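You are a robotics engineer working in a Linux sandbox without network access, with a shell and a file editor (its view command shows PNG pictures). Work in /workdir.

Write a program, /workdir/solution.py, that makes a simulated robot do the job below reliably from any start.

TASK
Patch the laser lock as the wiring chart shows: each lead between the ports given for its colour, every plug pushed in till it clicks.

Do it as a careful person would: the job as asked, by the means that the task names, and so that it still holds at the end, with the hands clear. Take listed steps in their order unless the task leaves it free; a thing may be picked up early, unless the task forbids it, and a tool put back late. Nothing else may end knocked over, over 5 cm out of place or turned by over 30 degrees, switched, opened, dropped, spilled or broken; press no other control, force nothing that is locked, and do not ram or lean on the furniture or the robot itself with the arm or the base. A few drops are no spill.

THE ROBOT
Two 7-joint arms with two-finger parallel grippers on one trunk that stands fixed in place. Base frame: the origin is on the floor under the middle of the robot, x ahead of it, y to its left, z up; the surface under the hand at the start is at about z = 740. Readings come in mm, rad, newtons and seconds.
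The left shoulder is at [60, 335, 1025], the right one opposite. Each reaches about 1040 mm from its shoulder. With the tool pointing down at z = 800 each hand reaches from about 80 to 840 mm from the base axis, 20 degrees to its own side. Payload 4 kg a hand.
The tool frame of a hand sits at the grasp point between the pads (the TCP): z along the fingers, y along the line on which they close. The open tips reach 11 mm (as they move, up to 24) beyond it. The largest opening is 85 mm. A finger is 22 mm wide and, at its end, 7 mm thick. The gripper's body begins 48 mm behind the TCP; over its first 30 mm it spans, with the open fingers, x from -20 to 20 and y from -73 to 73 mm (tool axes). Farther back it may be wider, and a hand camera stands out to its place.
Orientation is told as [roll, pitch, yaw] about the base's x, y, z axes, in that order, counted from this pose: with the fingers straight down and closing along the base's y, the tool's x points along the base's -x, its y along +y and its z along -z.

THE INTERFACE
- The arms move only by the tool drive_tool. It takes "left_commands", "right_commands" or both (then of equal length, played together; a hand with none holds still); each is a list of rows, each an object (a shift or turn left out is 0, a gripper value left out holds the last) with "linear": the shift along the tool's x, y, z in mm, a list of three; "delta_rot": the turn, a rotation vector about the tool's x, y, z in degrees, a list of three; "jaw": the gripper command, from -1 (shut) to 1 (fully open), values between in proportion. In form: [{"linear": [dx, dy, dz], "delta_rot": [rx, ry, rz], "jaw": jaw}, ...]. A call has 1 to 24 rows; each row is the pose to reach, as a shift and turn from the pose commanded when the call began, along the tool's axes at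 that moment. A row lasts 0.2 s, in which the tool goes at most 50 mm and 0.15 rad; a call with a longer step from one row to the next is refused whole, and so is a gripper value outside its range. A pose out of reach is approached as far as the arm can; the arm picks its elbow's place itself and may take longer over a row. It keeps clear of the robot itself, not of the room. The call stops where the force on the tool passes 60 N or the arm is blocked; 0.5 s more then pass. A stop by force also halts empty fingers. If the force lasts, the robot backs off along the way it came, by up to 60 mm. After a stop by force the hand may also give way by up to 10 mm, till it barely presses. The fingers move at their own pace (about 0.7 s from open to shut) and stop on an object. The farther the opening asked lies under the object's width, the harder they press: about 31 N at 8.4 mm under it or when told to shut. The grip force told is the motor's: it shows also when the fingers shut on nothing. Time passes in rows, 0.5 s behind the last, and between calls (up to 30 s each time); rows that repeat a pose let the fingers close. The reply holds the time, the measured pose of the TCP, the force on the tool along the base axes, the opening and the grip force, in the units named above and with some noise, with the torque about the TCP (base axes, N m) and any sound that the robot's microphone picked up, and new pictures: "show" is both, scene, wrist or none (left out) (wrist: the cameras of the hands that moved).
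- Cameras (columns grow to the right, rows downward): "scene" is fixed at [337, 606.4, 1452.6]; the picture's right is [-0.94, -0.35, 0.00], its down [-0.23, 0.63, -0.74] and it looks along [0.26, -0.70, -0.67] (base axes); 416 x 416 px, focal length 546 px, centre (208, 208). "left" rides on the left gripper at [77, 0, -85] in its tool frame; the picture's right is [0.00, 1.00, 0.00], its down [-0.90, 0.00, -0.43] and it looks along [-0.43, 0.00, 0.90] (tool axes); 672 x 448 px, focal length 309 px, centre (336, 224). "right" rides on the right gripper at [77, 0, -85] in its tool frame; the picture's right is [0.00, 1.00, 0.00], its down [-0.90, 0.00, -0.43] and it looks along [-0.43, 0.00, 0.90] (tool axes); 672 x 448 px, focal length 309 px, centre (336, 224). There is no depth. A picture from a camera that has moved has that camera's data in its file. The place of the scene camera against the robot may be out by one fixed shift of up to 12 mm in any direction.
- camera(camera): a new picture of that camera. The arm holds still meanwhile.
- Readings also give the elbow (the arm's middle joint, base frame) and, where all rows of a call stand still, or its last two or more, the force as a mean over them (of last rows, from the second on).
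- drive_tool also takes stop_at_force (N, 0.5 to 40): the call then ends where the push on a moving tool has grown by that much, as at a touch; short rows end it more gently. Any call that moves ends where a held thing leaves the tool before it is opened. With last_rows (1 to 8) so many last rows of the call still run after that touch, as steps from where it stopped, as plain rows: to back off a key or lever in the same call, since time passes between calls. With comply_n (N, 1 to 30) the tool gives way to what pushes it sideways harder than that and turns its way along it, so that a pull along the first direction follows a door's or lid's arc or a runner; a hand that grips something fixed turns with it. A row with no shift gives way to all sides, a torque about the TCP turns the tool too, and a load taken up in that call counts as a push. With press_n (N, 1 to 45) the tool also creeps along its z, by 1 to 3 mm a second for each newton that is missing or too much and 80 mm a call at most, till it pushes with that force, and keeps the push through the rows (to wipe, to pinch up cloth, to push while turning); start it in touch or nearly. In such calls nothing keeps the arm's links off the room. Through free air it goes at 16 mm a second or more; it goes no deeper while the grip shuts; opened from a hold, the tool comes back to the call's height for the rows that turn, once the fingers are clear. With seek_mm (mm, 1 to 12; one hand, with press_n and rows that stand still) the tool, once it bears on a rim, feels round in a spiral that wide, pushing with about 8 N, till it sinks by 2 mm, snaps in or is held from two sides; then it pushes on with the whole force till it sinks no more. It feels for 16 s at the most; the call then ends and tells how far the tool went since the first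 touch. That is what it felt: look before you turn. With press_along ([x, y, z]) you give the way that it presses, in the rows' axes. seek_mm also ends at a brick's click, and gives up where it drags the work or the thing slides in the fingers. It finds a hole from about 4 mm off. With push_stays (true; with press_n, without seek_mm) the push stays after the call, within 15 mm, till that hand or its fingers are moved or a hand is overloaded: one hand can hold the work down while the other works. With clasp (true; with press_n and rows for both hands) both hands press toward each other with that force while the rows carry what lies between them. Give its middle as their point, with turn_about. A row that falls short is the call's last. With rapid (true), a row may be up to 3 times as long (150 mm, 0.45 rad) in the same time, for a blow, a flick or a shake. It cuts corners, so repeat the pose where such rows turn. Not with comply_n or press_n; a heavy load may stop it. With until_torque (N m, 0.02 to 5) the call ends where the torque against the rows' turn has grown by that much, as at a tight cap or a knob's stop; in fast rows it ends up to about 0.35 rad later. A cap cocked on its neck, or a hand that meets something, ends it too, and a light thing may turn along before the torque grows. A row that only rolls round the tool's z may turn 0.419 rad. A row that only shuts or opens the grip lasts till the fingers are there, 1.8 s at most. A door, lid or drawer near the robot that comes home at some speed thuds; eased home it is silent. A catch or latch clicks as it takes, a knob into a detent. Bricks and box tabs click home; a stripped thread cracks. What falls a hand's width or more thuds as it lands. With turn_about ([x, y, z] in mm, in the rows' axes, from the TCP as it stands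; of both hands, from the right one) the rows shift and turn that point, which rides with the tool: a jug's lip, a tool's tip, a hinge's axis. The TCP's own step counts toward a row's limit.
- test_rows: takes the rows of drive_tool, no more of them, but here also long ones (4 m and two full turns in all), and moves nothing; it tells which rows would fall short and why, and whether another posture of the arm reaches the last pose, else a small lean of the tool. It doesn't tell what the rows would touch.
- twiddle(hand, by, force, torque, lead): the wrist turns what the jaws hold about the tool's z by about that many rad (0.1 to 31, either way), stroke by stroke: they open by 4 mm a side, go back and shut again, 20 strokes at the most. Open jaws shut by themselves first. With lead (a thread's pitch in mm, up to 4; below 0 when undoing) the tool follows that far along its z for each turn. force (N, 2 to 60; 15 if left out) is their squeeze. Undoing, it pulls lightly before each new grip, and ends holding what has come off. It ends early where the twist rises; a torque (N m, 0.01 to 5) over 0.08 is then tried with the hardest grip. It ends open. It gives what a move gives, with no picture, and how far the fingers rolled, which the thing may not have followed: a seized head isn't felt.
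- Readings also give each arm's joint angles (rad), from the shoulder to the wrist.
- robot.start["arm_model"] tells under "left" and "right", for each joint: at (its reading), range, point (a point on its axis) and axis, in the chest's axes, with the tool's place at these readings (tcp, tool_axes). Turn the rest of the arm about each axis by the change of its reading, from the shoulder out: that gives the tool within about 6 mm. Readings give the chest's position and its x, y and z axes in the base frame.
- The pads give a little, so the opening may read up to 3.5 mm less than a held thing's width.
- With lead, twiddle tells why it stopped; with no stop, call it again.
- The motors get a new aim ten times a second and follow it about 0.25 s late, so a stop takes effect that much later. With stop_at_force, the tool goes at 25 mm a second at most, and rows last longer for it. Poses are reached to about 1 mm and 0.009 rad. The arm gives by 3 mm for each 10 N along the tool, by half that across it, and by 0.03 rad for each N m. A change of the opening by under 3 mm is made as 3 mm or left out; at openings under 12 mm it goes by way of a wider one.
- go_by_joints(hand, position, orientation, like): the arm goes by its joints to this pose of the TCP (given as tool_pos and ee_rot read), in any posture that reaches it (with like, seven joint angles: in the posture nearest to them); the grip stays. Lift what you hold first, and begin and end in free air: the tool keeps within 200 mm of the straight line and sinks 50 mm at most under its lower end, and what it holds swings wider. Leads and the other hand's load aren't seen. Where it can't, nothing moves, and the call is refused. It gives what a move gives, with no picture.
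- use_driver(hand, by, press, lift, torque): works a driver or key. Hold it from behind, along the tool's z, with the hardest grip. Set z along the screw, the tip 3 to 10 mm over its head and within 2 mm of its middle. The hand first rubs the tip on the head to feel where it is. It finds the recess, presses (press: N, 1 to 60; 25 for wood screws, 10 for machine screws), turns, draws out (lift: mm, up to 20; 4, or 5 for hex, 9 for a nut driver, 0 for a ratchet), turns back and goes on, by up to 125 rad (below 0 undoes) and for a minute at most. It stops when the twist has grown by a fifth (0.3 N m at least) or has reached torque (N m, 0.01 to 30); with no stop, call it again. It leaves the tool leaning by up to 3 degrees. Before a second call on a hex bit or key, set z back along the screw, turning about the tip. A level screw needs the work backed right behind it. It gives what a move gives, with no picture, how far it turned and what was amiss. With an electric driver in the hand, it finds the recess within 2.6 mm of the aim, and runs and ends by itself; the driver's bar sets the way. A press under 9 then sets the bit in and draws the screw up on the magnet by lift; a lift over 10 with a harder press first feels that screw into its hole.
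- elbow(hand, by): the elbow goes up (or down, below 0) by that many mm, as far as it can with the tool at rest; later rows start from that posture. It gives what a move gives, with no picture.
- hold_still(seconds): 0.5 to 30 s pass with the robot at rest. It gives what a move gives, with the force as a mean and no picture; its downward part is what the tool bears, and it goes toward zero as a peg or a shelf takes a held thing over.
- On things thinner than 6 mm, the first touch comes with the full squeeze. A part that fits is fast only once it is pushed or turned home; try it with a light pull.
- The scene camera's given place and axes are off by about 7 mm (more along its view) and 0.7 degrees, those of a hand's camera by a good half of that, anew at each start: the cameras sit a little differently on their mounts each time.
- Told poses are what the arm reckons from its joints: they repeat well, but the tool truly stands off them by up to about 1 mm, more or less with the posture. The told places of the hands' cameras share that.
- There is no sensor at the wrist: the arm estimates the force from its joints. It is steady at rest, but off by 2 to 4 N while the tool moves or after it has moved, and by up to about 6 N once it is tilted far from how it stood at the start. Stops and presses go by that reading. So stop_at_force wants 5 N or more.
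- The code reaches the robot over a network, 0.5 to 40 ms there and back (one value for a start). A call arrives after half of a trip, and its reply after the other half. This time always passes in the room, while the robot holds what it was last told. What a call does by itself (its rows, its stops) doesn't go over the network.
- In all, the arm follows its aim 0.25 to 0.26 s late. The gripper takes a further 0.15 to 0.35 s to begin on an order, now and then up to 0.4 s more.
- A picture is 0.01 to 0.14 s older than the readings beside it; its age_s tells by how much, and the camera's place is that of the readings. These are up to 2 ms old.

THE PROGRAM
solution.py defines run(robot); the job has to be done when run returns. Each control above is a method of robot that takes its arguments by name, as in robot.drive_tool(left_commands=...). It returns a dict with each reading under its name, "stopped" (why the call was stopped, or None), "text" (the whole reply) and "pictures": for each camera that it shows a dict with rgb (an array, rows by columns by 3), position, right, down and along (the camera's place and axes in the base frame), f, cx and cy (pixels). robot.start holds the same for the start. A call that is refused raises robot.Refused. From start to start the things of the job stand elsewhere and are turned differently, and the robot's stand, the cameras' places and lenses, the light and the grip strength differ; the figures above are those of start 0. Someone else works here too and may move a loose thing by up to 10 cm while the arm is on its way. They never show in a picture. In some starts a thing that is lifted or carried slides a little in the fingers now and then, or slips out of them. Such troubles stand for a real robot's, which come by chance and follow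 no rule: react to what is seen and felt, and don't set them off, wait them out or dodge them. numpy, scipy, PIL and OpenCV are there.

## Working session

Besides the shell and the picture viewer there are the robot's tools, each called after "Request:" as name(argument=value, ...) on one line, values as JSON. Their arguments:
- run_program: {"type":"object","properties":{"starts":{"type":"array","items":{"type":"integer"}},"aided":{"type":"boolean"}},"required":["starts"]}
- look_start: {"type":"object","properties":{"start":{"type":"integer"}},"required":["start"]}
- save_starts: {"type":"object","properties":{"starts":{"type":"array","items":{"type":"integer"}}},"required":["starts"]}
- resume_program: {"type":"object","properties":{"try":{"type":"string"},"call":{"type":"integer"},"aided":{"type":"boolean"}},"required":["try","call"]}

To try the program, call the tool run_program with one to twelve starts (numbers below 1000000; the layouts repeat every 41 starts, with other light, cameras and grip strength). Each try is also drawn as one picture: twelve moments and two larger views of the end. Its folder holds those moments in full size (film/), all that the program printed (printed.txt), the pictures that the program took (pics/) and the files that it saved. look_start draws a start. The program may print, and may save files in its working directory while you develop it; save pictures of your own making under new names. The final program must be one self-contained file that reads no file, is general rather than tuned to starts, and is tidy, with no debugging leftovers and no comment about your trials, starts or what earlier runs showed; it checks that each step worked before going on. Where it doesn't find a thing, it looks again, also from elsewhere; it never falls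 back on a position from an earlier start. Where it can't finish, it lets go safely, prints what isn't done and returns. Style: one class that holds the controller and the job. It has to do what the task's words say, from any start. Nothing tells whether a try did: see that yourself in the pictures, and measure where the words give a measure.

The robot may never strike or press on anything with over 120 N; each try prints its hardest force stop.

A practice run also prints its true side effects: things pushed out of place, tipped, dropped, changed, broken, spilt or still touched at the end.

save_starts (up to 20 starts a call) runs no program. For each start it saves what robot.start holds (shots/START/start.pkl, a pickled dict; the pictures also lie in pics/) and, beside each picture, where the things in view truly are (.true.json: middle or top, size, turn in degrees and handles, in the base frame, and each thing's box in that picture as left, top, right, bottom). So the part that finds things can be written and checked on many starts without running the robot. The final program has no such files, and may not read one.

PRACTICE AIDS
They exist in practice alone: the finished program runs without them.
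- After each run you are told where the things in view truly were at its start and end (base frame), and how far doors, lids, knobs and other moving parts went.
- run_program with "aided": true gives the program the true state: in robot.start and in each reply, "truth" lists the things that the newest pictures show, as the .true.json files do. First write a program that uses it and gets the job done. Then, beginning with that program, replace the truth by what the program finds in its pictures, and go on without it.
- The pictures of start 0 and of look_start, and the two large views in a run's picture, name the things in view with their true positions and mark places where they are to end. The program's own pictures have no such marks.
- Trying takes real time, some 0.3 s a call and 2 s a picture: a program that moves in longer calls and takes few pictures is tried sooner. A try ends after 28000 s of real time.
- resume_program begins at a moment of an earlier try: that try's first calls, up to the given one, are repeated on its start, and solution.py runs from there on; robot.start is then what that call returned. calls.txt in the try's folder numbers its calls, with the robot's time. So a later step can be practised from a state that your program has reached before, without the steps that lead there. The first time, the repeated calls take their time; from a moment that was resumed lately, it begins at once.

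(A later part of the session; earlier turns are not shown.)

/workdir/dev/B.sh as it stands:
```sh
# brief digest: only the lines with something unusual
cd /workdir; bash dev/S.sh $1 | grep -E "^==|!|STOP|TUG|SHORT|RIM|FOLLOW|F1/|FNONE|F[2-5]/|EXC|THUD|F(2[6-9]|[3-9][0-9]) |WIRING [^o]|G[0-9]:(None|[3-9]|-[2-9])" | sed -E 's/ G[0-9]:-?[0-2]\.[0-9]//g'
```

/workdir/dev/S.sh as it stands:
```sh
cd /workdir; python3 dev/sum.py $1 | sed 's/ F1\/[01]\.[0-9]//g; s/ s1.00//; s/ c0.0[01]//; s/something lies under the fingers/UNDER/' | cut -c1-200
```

Request:
run_program(starts=[106,107,108,109,110,111,138,146])

```text
start 106: the program ran to its end; ended at 580 s after 370 calls; force stops 0; side effects: none; picture: runs/040_start106/film.png
truly, at the start (base frame, mm): yellow patch lead middle [277.0, 35.0, 745.0]; yellow plug middle [377.0, 69.0, 746.0], turned -90.0 degrees; yellow plug middle [395.0, 9.0, 746.0], turned -88.0 degrees; blue patch lead middle [298.0, 124.0, 744.0]; blue plug middle [368.0, 219.0, 746.0], turned -53.0 degrees; blue plug middle [402.0, 163.0, 746.0], turned -53.0 degrees; green patch lead middle [300.0, -198.0, 743.0]; green plug middle [413.0, -219.0, 746.0], turned -118.0 degrees; green plug middle [382.0, -278.0, 746.0], turned -118.0 degrees; red patch lead middle [319.0, -109.0, 743.0]; red plug middle [428.0, -73.0, 746.0], turned -89.0 degrees; red plug middle [429.0, -139.0, 746.0], turned -89.0 degrees; lock chassis middle [571.0, -18.0, 790.0], turned -89.0 degrees; coil spacer middle [530.0, -387.0, 779.0], turned -90.0 degrees; coil spacer middle [530.0, -435.0, 779.0], turned -90.0 degrees; wiring chart middle [778.0, -23.0, 898.0], turned -90.0 degrees
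truly, at the end (base frame, mm): yellow patch lead middle [383.0, 69.0, 763.0]; yellow plug middle [487.0, 142.0, 781.0], turned -90.0 degrees; yellow plug middle [489.0, 4.0, 782.0], turned -89.0 degrees; blue patch lead middle [382.0, 73.0, 763.0]; blue plug middle [487.0, 96.0, 782.0], turned -89.0 degrees; blue plug middle [488.0, 50.0, 782.0], turned -89.0 degrees; green patch lead middle [384.0, -90.0, 761.0]; green plug middle [490.0, -42.0, 782.0], turned -89.0 degrees; green plug middle [491.0, -134.0, 782.0], turned -89.0 degrees; red patch lead middle [385.0, -141.0, 761.0]; red plug middle [490.0, -88.0, 782.0], turned -89.0 degrees; red plug middle [492.0, -180.0, 782.0], turned -89.0 degrees; heat shield middle [490.0, 435.0, 797.0], turned -90.0 degrees; coil spacer middle [530.0, -387.0, 779.0], turned -90.0 degrees; coil spacer middle [530.0, -435.0, 779.0], turned -90.0 degrees; coil spacer middle [530.0, -483.0, 779.0], turned -90.0 degrees
8 filled; t 579.8 ; notes 5

start 107: the program ran to its end; ended at 634 s after 405 calls; force stops 0; side effects: none; picture: runs/040_start107/film.png
truly, at the start (base frame, mm): yellow patch lead middle [420.0, 2.0, 743.0]; yellow plug middle [487.0, 95.0, 746.0], turned -53.0 degrees; yellow plug middle [527.0, 43.0, 746.0], turned -53.0 degrees; blue patch lead middle [334.0, 199.0, 743.0]; blue plug middle [447.0, 214.0, 746.0], turned -99.0 degrees; blue plug middle [436.0, 149.0, 746.0], turned -99.0 degrees; green patch lead middle [389.0, -203.0, 743.0]; green plug middle [501.0, -181.0, 746.0], turned -95.0 degrees; green plug middle [494.0, -247.0, 746.0], turned -96.0 degrees; red patch lead middle [399.0, -125.0, 744.0]; red plug middle [478.0, -45.0, 746.0], turned -59.0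 degrees; red plug middle [511.0, -99.0, 746.0], turned -67.0 degrees; steel nozzle middle [465.0, 410.0, 762.0], turned -90.0 degrees; heat shield middle [590.0, 435.0, 797.0], turned -90.0 degrees; lock chassis middle [678.0, -5.0, 790.0], turned -90.0 degrees
truly, at the end (base frame, mm): yellow patch lead middle [491.0, 83.0, 761.0]; yellow plug middle [596.0, 18.0, 782.0], turned -90.0 degrees; blue patch lead middle [488.0, 85.0, 764.0]; blue plug middle [595.0, 110.0, 783.0], turned -89.0 degrees; blue plug middle [596.0, 64.0, 782.0], turned -90.0 degrees; green patch lead middle [489.0, -76.0, 762.0]; green plug middle [594.0, -28.0, 782.0], turned -90.0 degrees; green plug middle [596.0, -120.0, 782.0], turned -90.0 degrees; red patch lead middle [489.0, -118.0, 761.0]; red plug middle [595.0, -74.0, 782.0], turned -90.0 degrees; red plug middle [596.0, -166.0, 782.0], turned -90.0 degrees; steel nozzle middle [465.0, 410.0, 762.0], turned -90.0 degrees; heat shield middle [590.0, 435.0, 797.0], turned -90.0 degrees; trap coil middle [500.0, -429.0, 749.0], turned -86.0 degrees; gasket peg middle [445.0, 490.0, 751.0], turned -90.0 degrees; coil spacer middle [630.0, -387.0, 779.0], turned -90.0 degrees
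8 filled; t 634.1 ; notes 5

start 108: the program ran to its end; ended at 637 s after 404 calls; force stops 0; side effects: none; picture: runs/040_start108/film.png
truly, at the start (base frame, mm): yellow patch lead middle [412.0, 53.0, 744.0]; yellow plug middle [495.0, 126.0, 746.0], turned -74.0 degrees; yellow plug middle [533.0, 60.0, 746.0], turned -69.0 degrees; blue patch lead middle [415.0, 197.0, 743.0]; blue plug middle [515.0, 252.0, 746.0], turned -78.0 degrees; blue plug middle [529.0, 187.0, 746.0], turned -78.0 degrees; green patch lead middle [402.0, -179.0, 743.0]; green plug middle [515.0, -199.0, 746.0], turned -117.0 degrees; green plug middle [485.0, -258.0, 746.0], turned -117.0 degrees; red patch lead middle [414.0, 26.0, 745.0]; red plug middle [529.0, 1.0, 747.0], turned -115.0 degrees; red plug middle [493.0, -52.0, 746.0], turned -121.0 degrees; lock chassis middle [679.0, 4.0, 790.0], turned -89.0 degrees; heat shield middle [590.0, 435.0, 797.0], turned -90.0 degrees; steel nozzle middle [465.0, 410.0, 762.0], turned -90.0 degrees; coil spacer middle [630.0, -387.0, 779.0], turned -90.0 degrees
truly, at the end (base frame, mm): yellow patch lead middle [505.0, 57.0, 764.0]; yellow plug middle [596.0, 25.0, 781.0], turned -88.0 degrees; blue patch lead middle [491.0, 90.0, 773.0]; blue plug middle [595.0, 72.0, 782.0], turned -90.0 degrees; blue plug middle [596.0, 118.0, 782.0], turned 89.0 degrees; green patch lead middle [493.0, -74.0, 759.0]; green plug middle [596.0, -20.0, 782.0], turned -89.0 degrees; green plug middle [599.0, -112.0, 781.0], turned -89.0 degrees; red patch lead middle [502.0, -81.0, 763.0]; red plug middle [598.0, -66.0, 782.0], turned -90.0 degrees; red plug middle [600.0, -158.0, 782.0], turned -91.0 degrees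; steel nozzle middle [465.0, 410.0, 762.0], turned -90.0 degrees; heat shield middle [590.0, 435.0, 797.0], turned -90.0 degrees; trap coil middle [500.0, -430.0, 749.0], turned -86.0 degrees; gasket peg middle [445.0, 490.0, 751.0], turned -90.0 degrees; coil spacer middle [630.0, -387.0, 779.0], turned -90.0 degrees
8 filled; t 636.7 ; notes 7

start 109: the program ran to its end; ended at 618 s after 416 calls; force stops 0; side effects: none; picture: runs/040_start109/film.png
truly, at the start (base frame, mm): yellow patch lead middle [293.0, 69.0, 744.0]; yellow plug middle [386.0, 134.0, 746.0], turned -68.0 degrees; yellow plug middle [407.0, 74.0, 746.0], turned -71.0 degrees; blue patch lead middle [301.0, 212.0, 743.0]; blue plug middle [400.0, 269.0, 746.0], turned -77.0 degrees; blue plug middle [415.0, 205.0, 746.0], turned -77.0 degrees; green patch lead middle [242.0, -133.0, 743.0]; green plug middle [352.0, -102.0, 746.0], turned -91.0 degrees; green plug middle [351.0, -168.0, 746.0], turned -91.0 degrees; red patch lead middle [280.0, 32.0, 744.0]; red plug middle [392.0, 15.0, 747.0], turned -115.0 degrees; red plug middle [367.0, -45.0, 746.0], turned -118.0 degrees; heat shield middle [490.0, 485.0, 797.0], turned -90.0 degrees; steel nozzle middle [365.0, 460.0, 762.0], turned -90.0 degrees; lock chassis middle [569.0, 93.0, 790.0], turned -90.0 degrees; nozzle gasket middle [345.0, 540.0, 759.0], turned -90.0 degrees
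truly, at the end (base frame, mm): yellow patch lead middle [398.0, 146.0, 767.0]; yellow plug middle [487.0, 116.0, 782.0], turned -89.0 degrees; blue patch lead middle [379.0, 189.0, 760.0]; blue plug middle [487.0, 208.0, 781.0], turned -91.0 degrees; blue plug middle [486.0, 162.0, 781.0], turned -90.0 degrees; green patch lead middle [380.0, 25.0, 762.0]; green plug middle [487.0, 70.0, 782.0], turned -90.0 degrees; green plug middle [487.0, -22.0, 782.0], turned -90.0 degrees; red patch lead middle [389.0, 9.0, 761.0]; red plug middle [487.0, 24.0, 781.0], turned -92.0 degrees; red plug middle [487.0, -68.0, 781.0], turned -91.0 degrees; heat shield middle [490.0, 485.0, 797.0], turned -90.0 degrees; coil spacer middle [530.0, -385.0, 779.0], turned -90.0 degrees; coil spacer middle [530.0, -433.0, 779.0], turned -90.0 degrees; coil spacer middle [530.0, -337.0, 779.0], turned -90.0 degrees; steel nozzle middle [365.0, 460.0, 762.0], turned -90.0 degrees
8 filled; t 618.3 ; notes 5

start 110: the program ran to its end; ended at 646 s after 420 calls; force stops 0; side effects: none; picture: runs/040_start110/film.png
truly, at the start (base frame, mm): yellow patch lead middle [315.0, 121.0, 743.0]; yellow plug middle [432.0, 138.0, 746.0], turned -104.0 degrees; yellow plug middle [416.0, 74.0, 746.0], turned -104.0 degrees; blue patch lead middle [271.0, 230.0, 743.0]; blue plug middle [385.0, 225.0, 746.0], turned -109.0 degrees; blue plug middle [364.0, 162.0, 746.0], turned -109.0 degrees; green patch lead middle [292.0, -236.0, 743.0]; green plug middle [394.0, -184.0, 746.0], turned -80.0 degrees; green plug middle [406.0, -249.0, 746.0], turned -80.0 degrees; red patch lead middle [299.0, -106.0, 743.0]; red plug middle [380.0, -25.0, 746.0], turned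 -62.0 degrees; red plug middle [411.0, -84.0, 746.0], turned -62.0 degrees; lock chassis middle [565.0, 24.0, 790.0], turned -90.0 degrees; heat shield middle [490.0, 435.0, 797.0], turned -90.0 degrees; steel nozzle middle [365.0, 410.0, 762.0], turned -90.0 degrees; coil spacer middle [530.0, -387.0, 779.0], turned -90.0 degrees
truly, at the end (base frame, mm): yellow patch lead middle [379.0, 106.0, 761.0]; yellow plug middle [483.0, 185.0, 782.0], turned -89.0 degrees; yellow plug middle [482.0, 48.0, 781.0], turned -91.0 degrees; blue patch lead middle [378.0, 106.0, 761.0]; blue plug middle [483.0, 140.0, 782.0], turned -90.0 degrees; blue plug middle [483.0, 94.0, 782.0], turned -90.0 degrees; green patch lead middle [375.0, -44.0, 765.0]; green plug middle [483.0, 1.0, 782.0], turned -90.0 degrees; green plug middle [481.0, -91.0, 783.0], turned -90.0 degrees; red patch lead middle [376.0, -84.0, 761.0]; red plug middle [483.0, -44.0, 781.0], turned -90.0 degrees; red plug middle [482.0, -136.0, 782.0], turned -90.0 degrees; heat shield middle [490.0, 435.0, 797.0], turned -90.0 degrees; coil spacer middle [530.0, -387.0, 779.0], turned -90.0 degrees; coil spacer middle [530.0, -435.0, 779.0], turned -90.0 degrees; coil spacer middle [530.0, -483.0, 779.0], turned -90.0 degrees
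8 filled; t 646.0 ; notes 8

start 111: the program ran to its end; ended at 694 s after 438 calls; force stops 0; side effects: none; picture: runs/040_start111/film.png
truly, at the start (base frame, mm): yellow patch lead middle [279.0, 92.0, 743.0]; yellow plug middle [389.0, 123.0, 746.0], turned -91.0 degrees; yellow plug middle [388.0, 57.0, 746.0], turned -91.0 degrees; blue patch lead middle [311.0, 187.0, 743.0]; blue plug middle [419.0, 225.0, 746.0], turned -87.0 degrees; blue plug middle [422.0, 159.0, 746.0], turned -87.0 degrees; green patch lead middle [245.0, -235.0, 743.0]; green plug middle [335.0, -165.0, 746.0], turned -69.0 degrees; green plug middle [359.0, -227.0, 746.0], turned -69.0 degrees; red patch lead middle [278.0, -28.0, 743.0]; red plug middle [393.0, -26.0, 746.0], turned -106.0 degrees; red plug middle [375.0, -89.0, 746.0], turned -106.0 degrees; lock chassis middle [570.0, 1.0, 790.0], turned -88.0 degrees; heat shield middle [490.0, 435.0, 797.0], turned -90.0 degrees; coil spacer middle [530.0, -387.0, 779.0], turned -90.0 degrees; steel nozzle middle [365.0, 410.0, 762.0], turned -90.0 degrees
truly, at the end (base frame, mm): yellow patch lead middle [380.0, 93.0, 763.0]; yellow plug middle [483.0, 159.0, 781.0], turned -87.0 degrees; yellow plug middle [487.0, 22.0, 782.0], turned -90.0 degrees; blue patch lead middle [379.0, 89.0, 763.0]; blue plug middle [485.0, 114.0, 782.0], turned -89.0 degrees; blue plug middle [486.0, 68.0, 782.0], turned -88.0 degrees; green patch lead middle [383.0, -75.0, 764.0]; green plug middle [489.0, -24.0, 783.0], turned -89.0 degrees; green plug middle [490.0, -117.0, 781.0], turned -87.0 degrees; red patch lead middle [385.0, -114.0, 761.0]; red plug middle [490.0, -70.0, 782.0], turned -89.0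 degrees; red plug middle [492.0, -162.0, 781.0], turned -89.0 degrees; heat shield middle [490.0, 435.0, 797.0], turned -90.0 degrees; coil spacer middle [530.0, -387.0, 779.0], turned -90.0 degrees; coil spacer middle [530.0, -435.0, 779.0], turned -90.0 degrees; coil spacer middle [530.0, -483.0, 779.0], turned -90.0 degrees
8 filled; t 694.3 ; notes 7

start 138: the program ran to its end; ended at 645 s after 408 calls; force stops 0; side effects: none; picture: runs/040_start138/film.png
truly, at the start (base frame, mm): yellow patch lead middle [316.0, -41.0, 744.0]; yellow plug middle [413.0, 20.0, 746.0], turned -75.0 degrees; yellow plug middle [430.0, -44.0, 746.0], turned -76.0 degrees; blue patch lead middle [292.0, 104.0, 743.0]; blue plug middle [403.0, 134.0, 746.0], turned -91.0 degrees; blue plug middle [401.0, 68.0, 746.0], turned -91.0 degrees; green patch lead middle [291.0, -205.0, 743.0]; green plug middle [405.0, -202.0, 746.0], turned -106.0 degrees; green plug middle [387.0, -266.0, 746.0], turned -106.0 degrees; red patch lead middle [336.0, -107.0, 744.0]; red plug middle [447.0, -84.0, 746.0], turned -93.0 degrees; red plug middle [442.0, -149.0, 746.0], turned -96.0 degrees; coil spacer middle [580.0, -437.0, 779.0], turned -90.0 degrees; steel nozzle middle [415.0, 360.0, 762.0], turned -90.0 degrees; heat shield middle [540.0, 385.0, 797.0], turned -90.0 degrees; lock chassis middle [629.0, -83.0, 790.0], turned -90.0 degrees
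truly, at the end (base frame, mm): yellow patch lead middle [444.0, -3.0, 765.0]; yellow plug middle [548.0, 78.0, 782.0], turned -89.0 degrees; yellow plug middle [547.0, -60.0, 782.0], turned -91.0 degrees; blue patch lead middle [441.0, 5.0, 761.0]; blue plug middle [548.0, 32.0, 782.0], turned -91.0 degrees; blue plug middle [547.0, -14.0, 782.0], turned -90.0 degrees; green patch lead middle [452.0, -121.0, 763.0]; green plug middle [547.0, -106.0, 782.0], turned -90.0 degrees; green plug middle [547.0, -197.0, 782.0], turned -91.0 degrees; red patch lead middle [458.0, -154.0, 764.0]; red plug middle [547.0, -151.0, 782.0], turned -93.0 degrees; red plug middle [546.0, -243.0, 782.0], turned -92.0 degrees; heat shield middle [540.0, 385.0, 797.0], turned -90.0 degrees; steel nozzle middle [415.0, 360.0, 762.0], turned -90.0 degrees; nozzle gasket middle [395.0, 440.0, 759.0], turned -90.0 degrees; coil spacer middle [580.0, -437.0, 779.0], turned -90.0 degrees
8 filled; t 645.2 ; notes 7

start 146: the program ran to its end; ended at 800 s after 530 calls; force stops 0; side effects: none; picture: runs/040_start146/film.png
truly, at the start (base frame, mm): yellow patch lead middle [267.0, -48.0, 743.0]; yellow plug middle [381.0, -53.0, 746.0], turned -109.0 degrees; yellow plug middle [359.0, -116.0, 746.0], turned -107.0 degrees; blue patch lead middle [282.0, 171.0, 743.0]; blue plug middle [387.0, 218.0, 746.0], turned -83.0 degrees; blue plug middle [395.0, 152.0, 746.0], turned -83.0 degrees; green patch lead middle [326.0, -251.0, 743.0]; green plug middle [439.0, -269.0, 746.0], turned -116.0 degrees; green plug middle [410.0, -329.0, 746.0], turned -116.0 degrees; red patch lead middle [322.0, -114.0, 744.0]; red plug middle [435.0, -98.0, 746.0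], turned -96.0 degrees; red plug middle [425.0, -164.0, 746.0], turned -100.0 degrees; coil spacer middle [530.0, -437.0, 779.0], turned -90.0 degrees; coil spacer middle [530.0, -485.0, 779.0], turned -90.0 degrees; coil spacer middle [530.0, -533.0, 779.0], turned -90.0 degrees; spacer stand middle [530.0, -485.0, 751.0], turned -90.0 degrees
truly, at the end (base frame, mm): yellow patch lead middle [393.0, -17.0, 764.0]; yellow plug middle [499.0, 50.0, 782.0], turned -91.0 degrees; yellow plug middle [496.0, -88.0, 782.0], turned -91.0 degrees; blue patch lead middle [390.0, -15.0, 761.0]; blue plug middle [497.0, 4.0, 782.0], turned -91.0 degrees; blue plug middle [496.0, -42.0, 782.0], turned -91.0 degrees; green patch lead middle [389.0, -190.0, 761.0]; green plug middle [495.0, -134.0, 782.0], turned -91.0 degrees; green plug middle [493.0, -226.0, 781.0], turned -90.0 degrees; red patch lead middle [388.0, -209.0, 764.0]; red plug middle [495.0, -180.0, 782.0], turned -92.0 degrees; red plug middle [491.0, -271.0, 782.0], turned -92.0 degrees; heat shield middle [490.0, 385.0, 797.0], turned -90.0 degrees; coil spacer middle [530.0, -437.0, 779.0], turned -90.0 degrees; coil spacer middle [530.0, -485.0, 779.0], turned -90.0 degrees; steel nozzle middle [365.0, 360.0, 762.0], turned -90.0 degrees
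8 filled; t 800.3 ; notes 10
```

```bash
cd /workdir; bash dev/B.sh 040 | grep -v "DEVDROP.$"
```

```text
== 040_start106
 #129 r[457, -181] y-8 ->8r H(-5,22,-10) H(-5,22,-10) F11 adv3 SHORT H(-5,22,-14) G8:5.0 PRESS PINCH7 F12 adv5 ok
== 040_start107
 #48 b[433, 149] y-9 ->3l H(-6,21,-12) H(-6,21,-9) F9 adv2 SHORT H(-5,21,-10) G3:11.8 PRESS PINCH7 G3:None
== 040_start108
 #68 y[559, 164] y20 ->1l H(-5,21,-10) H(-5,21,-11) F9 adv3 SHORT H(-5,21,-11) G1:5.9 PRESS PINCH7 F18 adv5 ok
 #195 g[562, -23] y11 c0.05 ->5r STOP#204 H(-3,23,-14) STOP#208 !#208 the plug could not be carried on.
 #214 g[570, -20] y16 c0.05 ->5r STOP#221 !#221 UNDER at the green plug.
== 040_start109
 #33 b[413, 206] y14 ->3l H(-6,21,-9) !#47 DEVDROP. F3/0.5
 #77 b[452, 211] y-4 ->2l H(-5,21,-10) H(-6,21,-10) F10 adv3 SHORT H(-6,21,-10) F3/0.5 G2:5.1 PRESS PINCH7 F13 adv4 ok
 #120 b[448, 166] y8 ->3l H(-4,21,-8) H(-4,21,-9) F18 adv7 ok F3/0.5
 #152 y[384, 135] y23 ->1l H(-5,20,-12) !#165 DEVDROP. F3/0.5
 #194 y[437, 98] y-3 ->4l H(-5,21,-11) THUD#207 !#207 DEVDROP. F3/0.4
 #217 y[450, 121] y-1 ->4l H(-5,21,-11) H(-4,21,-11) F14 adv8 ok F3/0.3
 #248 g[350, -100] y-1 ->5r H(-5,21,-11) H(-5,21,-10) F19 adv9 ok F3/0.4
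 #313 g[359, -158] y-73 ->7r H(-5,21,-11) H(-5,21,-11) F10 adv8 ok F3/0.4
 #344 r[415, 17] y-62 ->6r H(-6,21,-15) H(-6,21,-14) F23 adv9 ok F3/0.3
 #379 y[400, 231] y60 s0.89 c0.09 ->1l H(-5,18,-20) H(-2,17,-21) F12 adv7 ok F3/0.3
== 040_start110
 #49 b[360, 162] y-19 ->3l H(-5,22,-11) H(-5,22,-10) F8 adv3 SHORT H(-5,22,-11) G3:5.1 PRESS PINCH7 F12 adv4 ok
 #182 y[472, 41] y-31 ->4l TUG STOP#187
 #292 r[411, -88] y32 c0.28 ->8r STOP#301 !#301 UNDER at the red plug.
 #307 g[419, -104] y17 c0.31 ->5r STOP#316 !#316 UNDER at the green plug.
 #322 r[410, -87] y34 c0.27 ->8r PINCHCOMB STOP#327 !#327 the hand did not get where it was sent.
== 040_start111
 #68 y[387, 126] y11 s0.99 ->1l H(-5,23,-12) H(-4,23,-12) F6 adv1 SHORT H(-4,23,-14) G1:9.2 PRESS PINCH7 G1:None
 #363 g[330, -135] y64 s0.80 c0.30 ->5r STOP#371 !#371 UNDER at the green plug.
 #377 g[328, -131] y73 s0.82 c0.29 ->5l PINCHCOMB STOP#383 !#383 the hand did not get where it was sent.
 #390 g[327, -129] y74 s0.85 c0.28 ->5l TUG
 #404 g[358, -134] y20 c0.08 ->5r STOP#414 H(-4,25,-13) H(-5,25,-10) F13 adv8 ok
== 040_start138
 #29 b[399, 68] y-2 ->3l H(-5,22,-9) H(-6,22,-8) F6 adv2 SHORT H(-6,22,-9) G3:5.6 PRESS PINCH7 F18 adv6 ok
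 #279 r[454, -71] y-18 c0.05 ->6r STOP#286 !#286 UNDER at the red plug.
 #357 y[456, -142] y-25 s0.79 c0.31 ->4r STOP#367 !#367 UNDER at the yellow plug.
== 040_start146
 #50 b[395, 150] y7 ->3l H(-5,21,-10) H(-5,21,-8) F8 adv1 SHORT H(-5,21,-11) G3:9.0 PRESS PINCH7 G3:None
 #175 g[408, -330] y-26 ->7r H(-6,21,-11) THUD#189 !#189 DEVDROP. F2/0.2
 #197 g[429, -288] y-3 c0.06 ->7r STOP#205 !#205 UNDER at the green plug. FNONE
 #219 b[463, 16] y-10 c0.27 ->2r STOP#228 !#228 UNDER at the blue plug. F2/0.4
 #236 y[451, 33] y5 c0.25 ->1r STOP#245 !#245 UNDER at the yellow plug. F2/0.4
 #253 g[436, -268] y-26 c0.08 ->5r STOP#261 !#261 UNDER at the green plug. F2/0.3
 #269 g[428, -288] y-4 c0.06 ->7r PINCHCOMB STOP#273 !#273 UNDER before the green plug. F2/0.1
 #281 g[436, -268] y-26 c0.08 ->5r PINCHCOMB H(-4,21,-11) H(-5,21,-5) F15 adv9 ok FNONE
 #319 g[400, -274] y-36 ->7r H(-5,21,-10) H(-5,21,-11) F23 adv10 ok F2/0.5
 #350 r[422, -163] y-10 c0.02 ->8r H(-5,21,-11) H(-5,21,-11) F12 adv7 ok FNONE
 #385 r[432, -95] y-4 ->6r H(-6,21,-11) H(-6,21,-10) F20 adv8 ok F2/1.0
 #416 y[355, -122] y-37 s0.82 ->4r H(-5,20,-10) H(-5,20,-11) F16 adv8 ok FNONE
 #453 b[464, 17] y-9 c0.26 ->2r PINCHCOMB H(-6,22,-9) H(-6,22,-9) F13 adv8 ok F5/0.2
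 #492 y[437, 45] y24 ->1r PINCHCOMB H(-5,21,-9) H(-5,21,-10) F21 adv9 ok F2/0.4
```

```bash
cd /workdir; wc -l src/main.py; cmp src/main.py src/v10.py; sed -n 1,420p src/main.py
```

```text
1156 src/main.py
"""Patch the laser lock as its wiring chart shows.

Each hand calibrates its camera on the row of ports.  Then, plug by plug, a hand finds a loose plug,
takes it by its boot, measures how it sits in the fingers and pushes it into its port till it clicks.
Lengths are in mm, angles in degrees, places in the robot's base frame unless said otherwise.
"""
from itertools import product
from types import SimpleNamespace

import cv2
import numpy as np
from PIL import Image, ImageDraw, ImageFont
from scipy.ndimage import map_coordinates
from scipy.optimize import least_squares
from scipy.spatial.transform import Rotation

TABLE = 740.0
UP = np.array([0.0, 0.0, 1.0])
COLOURS = ("red", "green", "blue", "yellow")

# The lock: its ports from left to right, and its solid parts as (front, back, |side| from, |side| to, height).
PORT_NAMES = ("RAMP SYNC", "RAMP OUT", "DETECTOR OUT", "SERVO ERROR", "SERVO SWEEP",
              "SERVO FAST", "SERVO SLOW", "CURRENT MOD", "PIEZO IN", "PIEZO MON")
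PORT_PITCH, PORT_HEIGHT, HOLE_RADIUS = 46.0, 42.0, 3.0
LOCK_PARTS = ((3, 160, -238, 238, 100), (3, 10, -253, 253, 100), (-26, 5, 236, 251, 90), (-26, 5, -251, -236, 90))

# The chart leans back behind the lock; it is looked for in a plane so far behind the ports and so high.
CHART_DISTANCE, CHART_HEIGHT, CHART_LEAN = 270.0, 158.0, 28.0

# A plug, measured along its axis from its middle; sections are (from, radius, to, radius, coloured).
PLUG_RADIUS, PLUG_REAR, BOOT_REAR, BOOT_FRONT, KNURL_FRONT, PIN_TIP = 6.5, -21.0, -12.7, 4.0, 16.0, 24.0
PLUG_SECTIONS = ((-45, 2.0, PLUG_REAR, 2.0, True), (PLUG_REAR, 3.55, BOOT_REAR, 3.55, True),
                 (BOOT_REAR, 5.1, -11.2, 6.3, True), (-11.2, 6.3, BOOT_FRONT, 6.3, True),
                 (BOOT_FRONT, PLUG_RADIUS, KNURL_FRONT, PLUG_RADIUS, False))

# The robot.  Gripper layers are (tool z, half size in x, half size in y) at the working opening.
SIDE = {"left": 1, "right": -1}
TOOL_DOWN = np.diag([-1.0, 1.0, -1.0])
FULL_OPENING, OPENING, FINGER_TIP, PAD_HALF = 85.0, 23.0, 24.0, 11.0
GRIPPER_LAYERS = ((24, 11, 19), (10, 11, 20), (-2, 11, 26), (-14, 13, 27), (-28, 20, 43), (-48, 20, 55),
                  (-69, 20, 66), (-80, 38, 66), (-110, 45, 60))
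FINGER_OUTLINE = np.array([(19, 9, -55), (11, 9, 26), (12, 21, 26), (14, 30, -2), (19, 50, -25), (19, 72, -55)], float)
ELBOW_OUT = [-0.8, 0.8, -1.6, 1.7, 0.8, 1.5, 2.2]
TRAVEL_HEIGHT, CARRY_HEIGHT = TABLE + 150, TABLE + 78
GRIP_TILT, GRIP_PLACE, HARDEST_PUSH = 10.0, -6.0, 29.0
BEHIND_BOOT = BOOT_REAR - KNURL_FRONT - PAD_HALF

# Where loose plugs are looked for from, as (distance before the ports, offset to the left).
LOOKOUTS = ((85, 0), (170, 0), (40, 200), (40, -200), (-30, 330), (-30, -330), (160, 250), (160, -250))
# The ways of getting at a plug, in the order in which they are tried.
TACTICS = ("hover", "comb", "tug")
ROUNDS = 48
STRIPS = np.arange(-36.0, 37.0)
UNDER_FINGERS = np.abs(STRIPS) < 20


class Setback(Exception):
    """A step did not work out; the job goes on from a fresh look."""


# ---------------------------------------------------------------------------------------- geometry

def frame(yaw, pitch=0.0):
    """Axes (ahead, left, up) of something that heads along yaw with its nose up by pitch."""
    return Rotation.from_euler("ZY", [yaw, -pitch], degrees=True).as_matrix()


def tool_frame(yaw=0.0, tilt=0.0):
    """Axes of a tool that points down, leans ahead by tilt and has its camera behind."""
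    return frame(yaw, tilt) @ TOOL_DOWN


def heading(axes):
    return float(np.degrees(np.arctan2(axes[1, 0], axes[0, 0])))


def elevation(axes):
    return float(np.degrees(np.arcsin(axes[2, 0])))


def turn_between(axes, other):
    """The rotation vector, in the first axes, that turns them into the other ones."""
    return Rotation.from_matrix(axes.T @ other).as_rotvec(degrees=True)


def port_places(panel):
    """The ten ports of a panel (x, y, z, yaw), from left to right."""
    return panel[:3] + np.outer(PORT_PITCH * (4.5 - np.arange(10)), frame(panel[3])[:, 1])


def gripper_hull():
    """Points all round the gripper and its camera, in the tool's frame."""
    line = np.linspace(-1, 1, 13)
    square = np.array([p for k in line for p in ((k, -1), (k, 1), (-1, k), (1, k))])
    depths, half_x, half_y = np.array(GRIPPER_LAYERS[::-1], float).T
    rings = [np.c_[square * [np.interp(z, depths, half_x), np.interp(z, depths, half_y)], np.full(len(square), z)]
             for z in np.arange(FINGER_TIP, depths[0], -6.0)]
    return np.vstack(rings + [np.c_[square * [22, 25] + [77, 0], np.full(len(square), -72.0)]])


GRIPPER_HULL = gripper_hull()


# ---------------------------------------------------------------------------------------- cameras

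def mounted(view, mount):
    """The view with its camera's place corrected by a shift and a turn."""
    view.origin = view.told_origin + view.told_axes @ mount[:3]
    view.axes = view.told_axes @ Rotation.from_rotvec(mount[3:]).as_matrix()
    return view


def project(view, points):
    local = (points - view.origin) @ view.axes
    return local[..., :2] / np.maximum(local[..., 2:], 1.0) * view.f + view.centre


def on_plane(view, pixels, point, normal):
    """Where the rays through these pixels meet a plane."""
    flat = (pixels - view.centre) / view.f
    rays = np.concatenate([flat, np.ones_like(flat[..., :1])], -1) @ view.axes.T
    return view.origin + rays * ((point - view.origin) @ normal / (rays @ normal))[..., None]


def sample(image, pixels, outside=0.0):
    return map_coordinates(image, [pixels[..., 1], pixels[..., 0]], order=1, cval=outside)


def colour_maps(rgb):
    """The strength of each lead colour in every pixel, the masks of where it is pure, and the mask of metal."""
    r, g, b = np.moveaxis(cv2.GaussianBlur(rgb.astype(np.float32), (0, 0), 0.6), 2, 0)
    peak = np.maximum(np.maximum(r, g), b) + 6
    strength = {"red": r - np.maximum(g, b), "green": g - np.maximum(r, b),
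                "blue": b - np.maximum(r, g), "yellow": np.minimum(r, g) - b}
    # Yellow bleaches in highlights, so less is asked of bright pixels.
    least = {"red": 0.42 * peak, "green": 0.33 * peak - 2, "blue": 0.22 * peak,
             "yellow": np.interp(peak, (0, 185, 235), (0, 78, 48))}
    # Red and yellow are told from copper and orange by their hue, and a mask ends where its colour has fallen to half.
    hue = {"red": g - b < 0.26 * (r - b), "yellow": r - g < 0.31 * (r - b)}
    masks = {}
    for c in COLOURS:
        threshold = np.maximum(least[c], 0.56 * cv2.dilate(strength[c], np.ones((5, 5))))
        masks[c] = ((strength[c] > threshold) & hue.get(c, True)).astype(np.float32)
    tint = peak - 6 - np.minimum(np.minimum(r, g), b)
    return strength, masks, ((g - r < 0.08 * peak) & (tint < 0.36 * peak)).astype(np.float32)


def make_view(picture, mount):
    u, _, vt = np.linalg.svd(np.stack([picture["right"], picture["down"], picture["along"]], 1))
    view = SimpleNamespace(rgb=picture["rgb"], f=picture["f"], centre=np.array([picture["cx"], picture["cy"]], float),
                           told_origin=np.array(picture["position"], float), told_axes=u @ vt)
    view.strength, masks, view.metal = colour_maps(view.rgb)
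    # Where a cord of another colour lies across a plug, the plug is taken to go on under it.
    span = int(9 * view.f / max(view.told_origin[2] - TABLE, 100)) | 1
    bridge = cv2.getStructuringElement(cv2.MORPH_ELLIPSE, (span, span))
    view.foreign = {c: cv2.dilate(np.maximum.reduce([masks[k] for k in COLOURS if k != c]), np.ones((3, 3)))
                    for c in COLOURS}
    view.masks = {c: np.maximum(masks[c], view.foreign[c] * cv2.morphologyEx(masks[c], cv2.MORPH_CLOSE, bridge))
                  for c in COLOURS}
    view.spots = dark_spots(view.rgb)
    view.sight = np.ones(view.rgb.shape[:2], np.float32)
    return mounted(view, mount)


def hide(view, corners):
    """Mark what lies behind the convex body with these corners as out of sight."""
    pixels = np.clip(project(view, corners), -30000, 30000).astype(np.int32)
    cv2.fillConvexPoly(view.sight, cv2.convexHull(pixels), 0)


# ---------------------------------------------------------------------------------------- ports

def dark_spots(rgb):
    """Centres and areas of the small, round, dark blobs of a picture."""
    grey = cv2.GaussianBlur(cv2.cvtColor(rgb, cv2.COLOR_RGB2GRAY).astype(np.float32), (0, 0), 0.6)
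    found = []
    for level in (8, 12, 17, 23, 30, 38, 47, 57, 68):
        _, _, stats, centres = cv2.connectedComponentsWithStats((grey < level).astype(np.uint8))
        w, h, area = stats[1:, 2:].T
        keep = (area >= 4) & (area < 400) & (area > 0.55 * w * h) & (w < 2.8 * h) & (h < 2.8 * w)
        found += [(*c, a) for c, a in zip(centres[1:][keep], area[keep])]
    found, spots = np.array(found).reshape(-1, 3), []
    while len(found):
        near = np.linalg.norm(found[:, :2] - found[0, :2], axis=1) < 1.5
        spots.append(found[near].mean(0))
        found = found[~near]
    return np.array(spots).reshape(-1, 3)


def hole_sized(view, places):
    """Which of the view's spots have the size of a port's hole, were they at these places."""
    sight = places - view.origin
    depth = np.maximum(sight @ view.axes[:, 2], 1.0)
    expected = np.pi * (HOLE_RADIUS * view.f) ** 2 * np.abs(sight[..., 0]) / depth ** 3
    return (view.spots[:, 2] > 0.25 * expected) & (view.spots[:, 2] < 2.0 * expected)


def match_holes(view, panel, gate):
    """The ports whose holes show within gate mm of where they are expected, and their pixels."""
    ports, pixels = [], []
    for port, place in enumerate(port_places(panel)):
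        spots = view.spots[hole_sized(view, place), :2]
        miss = np.linalg.norm(spots - project(view, place), axis=1) * np.linalg.norm(place - view.origin) / view.f
        if len(spots) and miss.min() < gate:
            ports.append(port)
            pixels.append(spots[miss.argmin()])
    return ports, np.array(pixels).reshape(-1, 2)


def plugs_shown(view, panel, plugged):
    """How many of the plugged ports (given with their colours) show a boot of their colour, as a sum of shares."""
    patch = np.array([(t - KNURL_FRONT, v, 0) for t in (-10, -4, 1) for v in (-4, 0, 4)]) @ frame(panel[3]).T
    boots = project(view, port_places(panel)[:, None] + patch)
    return sum(min(1.0, 1.3 * sample(view.masks[colour], boots[port]).mean()) for port, colour in plugged.items())


def find_port_row(view, height, plugged):
    """The panel whose ports show in the view at this height, both end holes among them, or None."""
    places = on_plane(view, view.spots[:, :2], height * UP, UP)
    places = places[hole_sized(view, places) & (places[:, 0] > view.origin[0])]
    best, best_score = None, 7.0
    for left in places:
        for right in places:
            span = left - right
            stretch = abs(np.linalg.norm(span) / (9 * PORT_PITCH) - 1)
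            if stretch < 0.06 and span[1] > 2 * abs(span[0]):
                panel = np.r_[(left + right) / 2, np.degrees(np.arctan2(-span[0], span[1]))]
                holes = np.delete(np.linspace(left, right, len(PORT_NAMES)), list(plugged), axis=0)
                miss = np.linalg.norm(holes[:, None] - places, axis=2).min(1)
                score = (sum(miss < 4) + plugs_shown(view, panel, plugged)
                         - 0.01 * np.minimum(miss, 4).sum() - 10 * stretch)
                if score > best_score:
                    best, best_score = panel, score
    return best


def adjust(views, panel, mount):
    """Fit the panel's pose and the camera's mount to the holes in several views; also tells how many fitted."""
    state = np.r_[panel, mount]
    doubt = np.array([3.0, 3.0, 4.0, 0.008, 0.008, 0.008])
    for gate in (18.0, 9.0, 4.0, 2.0):
        matches = [match_holes(mounted(view, state[4:]), state[:4], gate) for view in views]

        def residuals(x):
            errors = [(project(mounted(view, x[4:]), port_places(x)[ports]) - pixels).ravel() / 0.5
                      for view, (ports, pixels) in zip(views, matches)]
            return np.concatenate(errors + [x[4:] / doubt, [x[2] - TABLE - PORT_HEIGHT]])

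        state = least_squares(residuals, state, loss="soft_l1", x_scale=np.r_[1, 1, 1, 0.2, doubt / 3]).x
    return state[:4], state[4:], [len(ports) for ports, _ in matches]


# ---------------------------------------------------------------------------------------- chart

def lettering(name):
    """A picture of a name in bold capitals, dark on light, with a margin."""
    image = Image.new("L", (700, 120))
    ImageDraw.Draw(image).text((30, 20), name, 255, ImageFont.load_default(60), stroke_width=1.5)
    left, top, right, bottom = image.getbbox()
    return 1 - np.asarray(image.crop((left - 10, top - 8, right + 10, bottom + 8)), np.float32) / 255


def flat_chart(view, panel):
    """The picture of the chart's plane as seen square on, one pixel to the mm."""
    middle = np.r_[panel[:2], TABLE + CHART_HEIGHT] + CHART_DISTANCE * frame(panel[3])[:, 0]
    _, left, up = frame(panel[3], -CHART_LEAN).T
    across, down = np.meshgrid(np.arange(-450.0, 450.0), np.arange(-220.0, 180.0))
    pixels = project(view, middle - across[..., None] * left - down[..., None] * up)
    return cv2.remap(view.rgb, pixels.astype(np.float32), None, cv2.INTER_CUBIC)


def find_tag(mask):
    """The middle, size and slant of the largest lying rectangle in a colour's mask, or None."""
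    solid = cv2.morphologyEx(mask, cv2.MORPH_CLOSE, np.ones((9, 9))).astype(np.uint8)
    tags = []
    for outline in cv2.findContours(solid, cv2.RETR_EXTERNAL, cv2.CHAIN_APPROX_NONE)[0]:
        middle, (w, h), slant = cv2.minAreaRect(outline)
        if w < h:
            w, h, slant = h, w, slant - 90
        slant = (slant + 90) % 180 - 90
        if 55 < w < 130 and 20 < h < 55 and abs(slant) < 15 and cv2.contourArea(outline) > 0.7 * w * h:
            tags.append((middle, w, h, slant))
    return max(tags, key=lambda tag: tag[1] * tag[2], default=None)


def name_scores(flat, tag, side):
    """How well each port's name matches what stands to the left (-1) or right (1) of a tag."""
    middle, w, h, slant = tag
    grey = cv2.cvtColor(flat, cv2.COLOR_RGB2GRAY).astype(np.float32)
    level = cv2.warpAffine(grey, cv2.getRotationMatrix2D(middle, slant, 1), grey.shape[::-1])
    strip = cv2.getRectSubPix(level, (200, 36), (middle[0] + side * (w / 2 + 100), middle[1]))
    strip = (strip / np.maximum(cv2.morphologyEx(strip, cv2.MORPH_CLOSE, np.ones((1, 17))), 1))[:, ::side].copy()
    scores = []
    for name in PORT_NAMES:
        word, fits = lettering(name)[:, ::side], [0.0]
        for width in range(90, 186, 2):
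            height = round(width * word.shape[0] / word.shape[1])
            if 15 < height < 34:
                template = cv2.resize(word, (width, height), interpolation=cv2.INTER_AREA)
                template = cv2.GaussianBlur(template, (0, 0), 0.8)
                fits.append(cv2.matchTemplate(strip[:, :width + 14], template, cv2.TM_CCOEFF_NORMED).max())
        scores.append(max(fits))
    return scores


def read_wiring(view, panel):
    """The two ports that the chart names for each colour, or None if it can't be read with certainty."""
    flat = flat_chart(view, panel)
    masks = colour_maps(flat)[1]
    tags = [find_tag(masks[colour]) for colour in COLOURS]
    if not all(tags):
        return None
    scores = np.array([name_scores(flat, tag, side) for tag in tags for side in (-1, 1)])
    ports = scores.argmax(1)
    second, best = np.sort(scores)[:, -2:].T
    if best.min() < 0.55 or (best - second).min() < 0.03 or len(set(ports)) < len(ports):
        return None
    return dict(zip(COLOURS, ports.reshape(-1, 2).tolist()))


# ---------------------------------------------------------------------------------------- plugs

def probes(along, across, radius):
    """Points (along, across, toward the camera) on the near side of a cylinder, or beside it."""
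    return np.array([(t, v, np.sqrt(max(radius ** 2 - v * v, 0.0))) for t in along for v in across])


PROBES = {"boot": probes((-10, -6, -2, 1), (-4.3, 0, 4.3), PLUG_RADIUS),
          "relief": probes((-19, -16), (-1.5, 1.5), 3.5),
          "knurl": probes((7, 10, 13), (-3.5, 0, 3.5), PLUG_RADIUS),
          "flank": probes((-10, -4, 2), (-9.5, 9.5), 0),
          "neck": probes((-31, -28, -25), (-4.7, 4.7), 0)}


def likeness(view, colour, centres, directions):
    """How well plugs of this colour at these centres and directions would explain the view (up to 1)."""
    side = np.cross(directions, view.origin - centres)
    side /= np.linalg.norm(side, axis=-1, keepdims=True)
    basis = np.stack([np.broadcast_to(directions, side.shape), side, np.cross(side, directions)], -2)
    pixels = {part: project(view, centres[..., None, :] + points @ basis) for part, points in PROBES.items()}
    own = {part: sample(view.masks[colour], uv, float(part == "neck")).mean(-1) for part, uv in pixels.items()}
    metal = sample(np.maximum(view.metal, 0.5 * view.foreign[colour]) * view.sight, pixels["knurl"]).mean(-1)
    return (0.5 * own["boot"] + 0.2 * own["relief"] + 0.3 * metal
            - 0.5 * own["knurl"] - 0.3 * own["flank"] - 0.6 * own["neck"])


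def draw_plug(view, centre, axes, corner, size):
    """The share of each pixel in a window of the view that the plug's coloured parts cover."""
    fine = 4
    canvas = np.zeros((size[1] * fine, size[0] * fine), np.uint8)
    turns = np.linspace(0, 2 * np.pi, 20, endpoint=False)
    circle = np.outer(np.cos(turns), axes[:, 1]) + np.outer(np.sin(turns), axes[:, 2])
    abreast = (view.origin - centre) @ axes[:, 0]
    for t0, r0, t1, r1, coloured in sorted(PLUG_SECTIONS, key=lambda s: -max(s[0] - abreast, abreast - s[2])):
        rims = centre + np.r_[t0 * axes[:, 0] + r0 * circle, t1 * axes[:, 0] + r1 * circle]
        outline = np.round(((project(view, rims) - corner + 0.5) * fine - 0.5) * 16).astype(np.int32)
        cv2.fillConvexPoly(canvas, cv2.convexHull(outline), 255 * coloured, cv2.LINE_8, 4)
    return cv2.resize(canvas, tuple(size), interpolation=cv2.INTER_AREA).astype(np.float32) / 255


def coverage(view, colour, corner, size):
    """The share of each pixel in a window of the view that has this colour."""
    middle = tuple(corner + (size - 1) / 2)
    small, large = np.ones((3, 3), np.uint8), np.ones((5, 5), np.uint8)
    mask = cv2.morphologyEx(cv2.getRectSubPix(view.masks[colour], tuple(size), middle), cv2.MORPH_CLOSE, small)
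    strength = cv2.getRectSubPix(view.strength[colour], tuple(size), middle)
    near = cv2.dilate(mask, small)
    outside = cv2.blur(strength * (1 - near), (7, 7)) / np.maximum(cv2.blur(1 - near, (7, 7)), 1e-3)
    share = (strength - outside) / np.maximum(cv2.dilate(strength * mask, large) - outside, 5.0)
    return np.maximum(np.clip(share, 0, 1) * near, cv2.erode(mask, large))


def fit_plug(views, plug, doubt):
    """Refine a plug on its outline in the views; doubt is (along, across, up, yaw, pitch)."""
    windows = []
    for view in views:
        rear, front = project(view, plug.centre + np.outer((-32, 14), plug.axes[:, 0]))
        margin = 14 * view.f / np.linalg.norm(plug.centre - view.origin)
        corner = np.floor(np.minimum(rear, front) - margin).astype(int)
        size = np.clip(np.ceil(np.maximum(rear, front) + margin).astype(int) - corner, 8, 300)
        pixels = np.stack(np.meshgrid(*map(np.arange, size)), -1) + corner
        used = ((pixels - rear) @ (front - rear) > 0) * (1 - sample(view.foreign[plug.colour], pixels))
        windows.append((view, corner, size, coverage(view, plug.colour, corner, size), used.astype(np.float32)))

    def pose(x):
        return plug.centre + plug.axes @ x[:3], plug.axes @ frame(x[3], x[4])

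    def misfit(x, blur):
        errors = [(draw_plug(view, *pose(x), corner, size) - seen) * used for view, corner, size, seen, used in windows]
        return np.concatenate([cv2.GaussianBlur(error, (0, 0), blur).ravel() for error in errors])

    x, weight = np.zeros(5), 1 / np.square(doubt)
    for blur in (3, 3, 3, 3, 2, 2, 1.5, 1, 1, 1, 1):
        slopes = np.array([(misfit(x + d, blur) - misfit(x - d, blur)) / (2 * d.sum())
                           for d in np.diag([0.4, 0.4, 0.4, 1.5, 1.5])], float)
        x -= np.linalg.solve(slopes @ slopes.T + np.diag(weight), slopes @ misfit(x, blur) + weight * x)
    centre, axes = pose(x)
    return make_plug(plug.colour, centre, axes, max(likeness(v, plug.colour, centre, axes[:, 0]) for v in views))


def make_plug(colour, centre, axes, score=0.0):
    return SimpleNamespace(colour=colour, centre=centre, axes=axes, score=float(score))


def find_plugs(view, colour, least=0.66):
    """The plugs of this colour that lie on the table in the view with at least this likeness, the clearest first."""
    mask = view.masks[colour] * view.sight
    rows, columns = np.nonzero(cv2.blur(mask, (5, 5)) > 0.6)
    places = on_plane(view, np.c_[columns, rows].astype(float), (TABLE + PLUG_RADIUS) * UP, UP)
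    sight = places - view.origin
    places = places[(sight @ view.axes[:, 2] > 0) & (np.linalg.norm(sight, axis=1) < 600)]
    places = np.unique(np.round(places / [2, 2, 0.5]), axis=0) * [2, 2, 0.5]
    yaws = np.arange(-180.0, 180.0, 12.0)
    directions = np.array([frame(yaw)[:, 0] for yaw in yaws])
    places = places[sample(mask, project(view, places[:, None] + 3.5 * directions[::3])).mean(1) > least - 0.06]
    centres = places[:, None] + 5 * directions
    scores = likeness(view, colour, centres, directions)
    plugs = []
    for _ in range(4):
        if not scores.size or scores.max() < least - 0.11:
```

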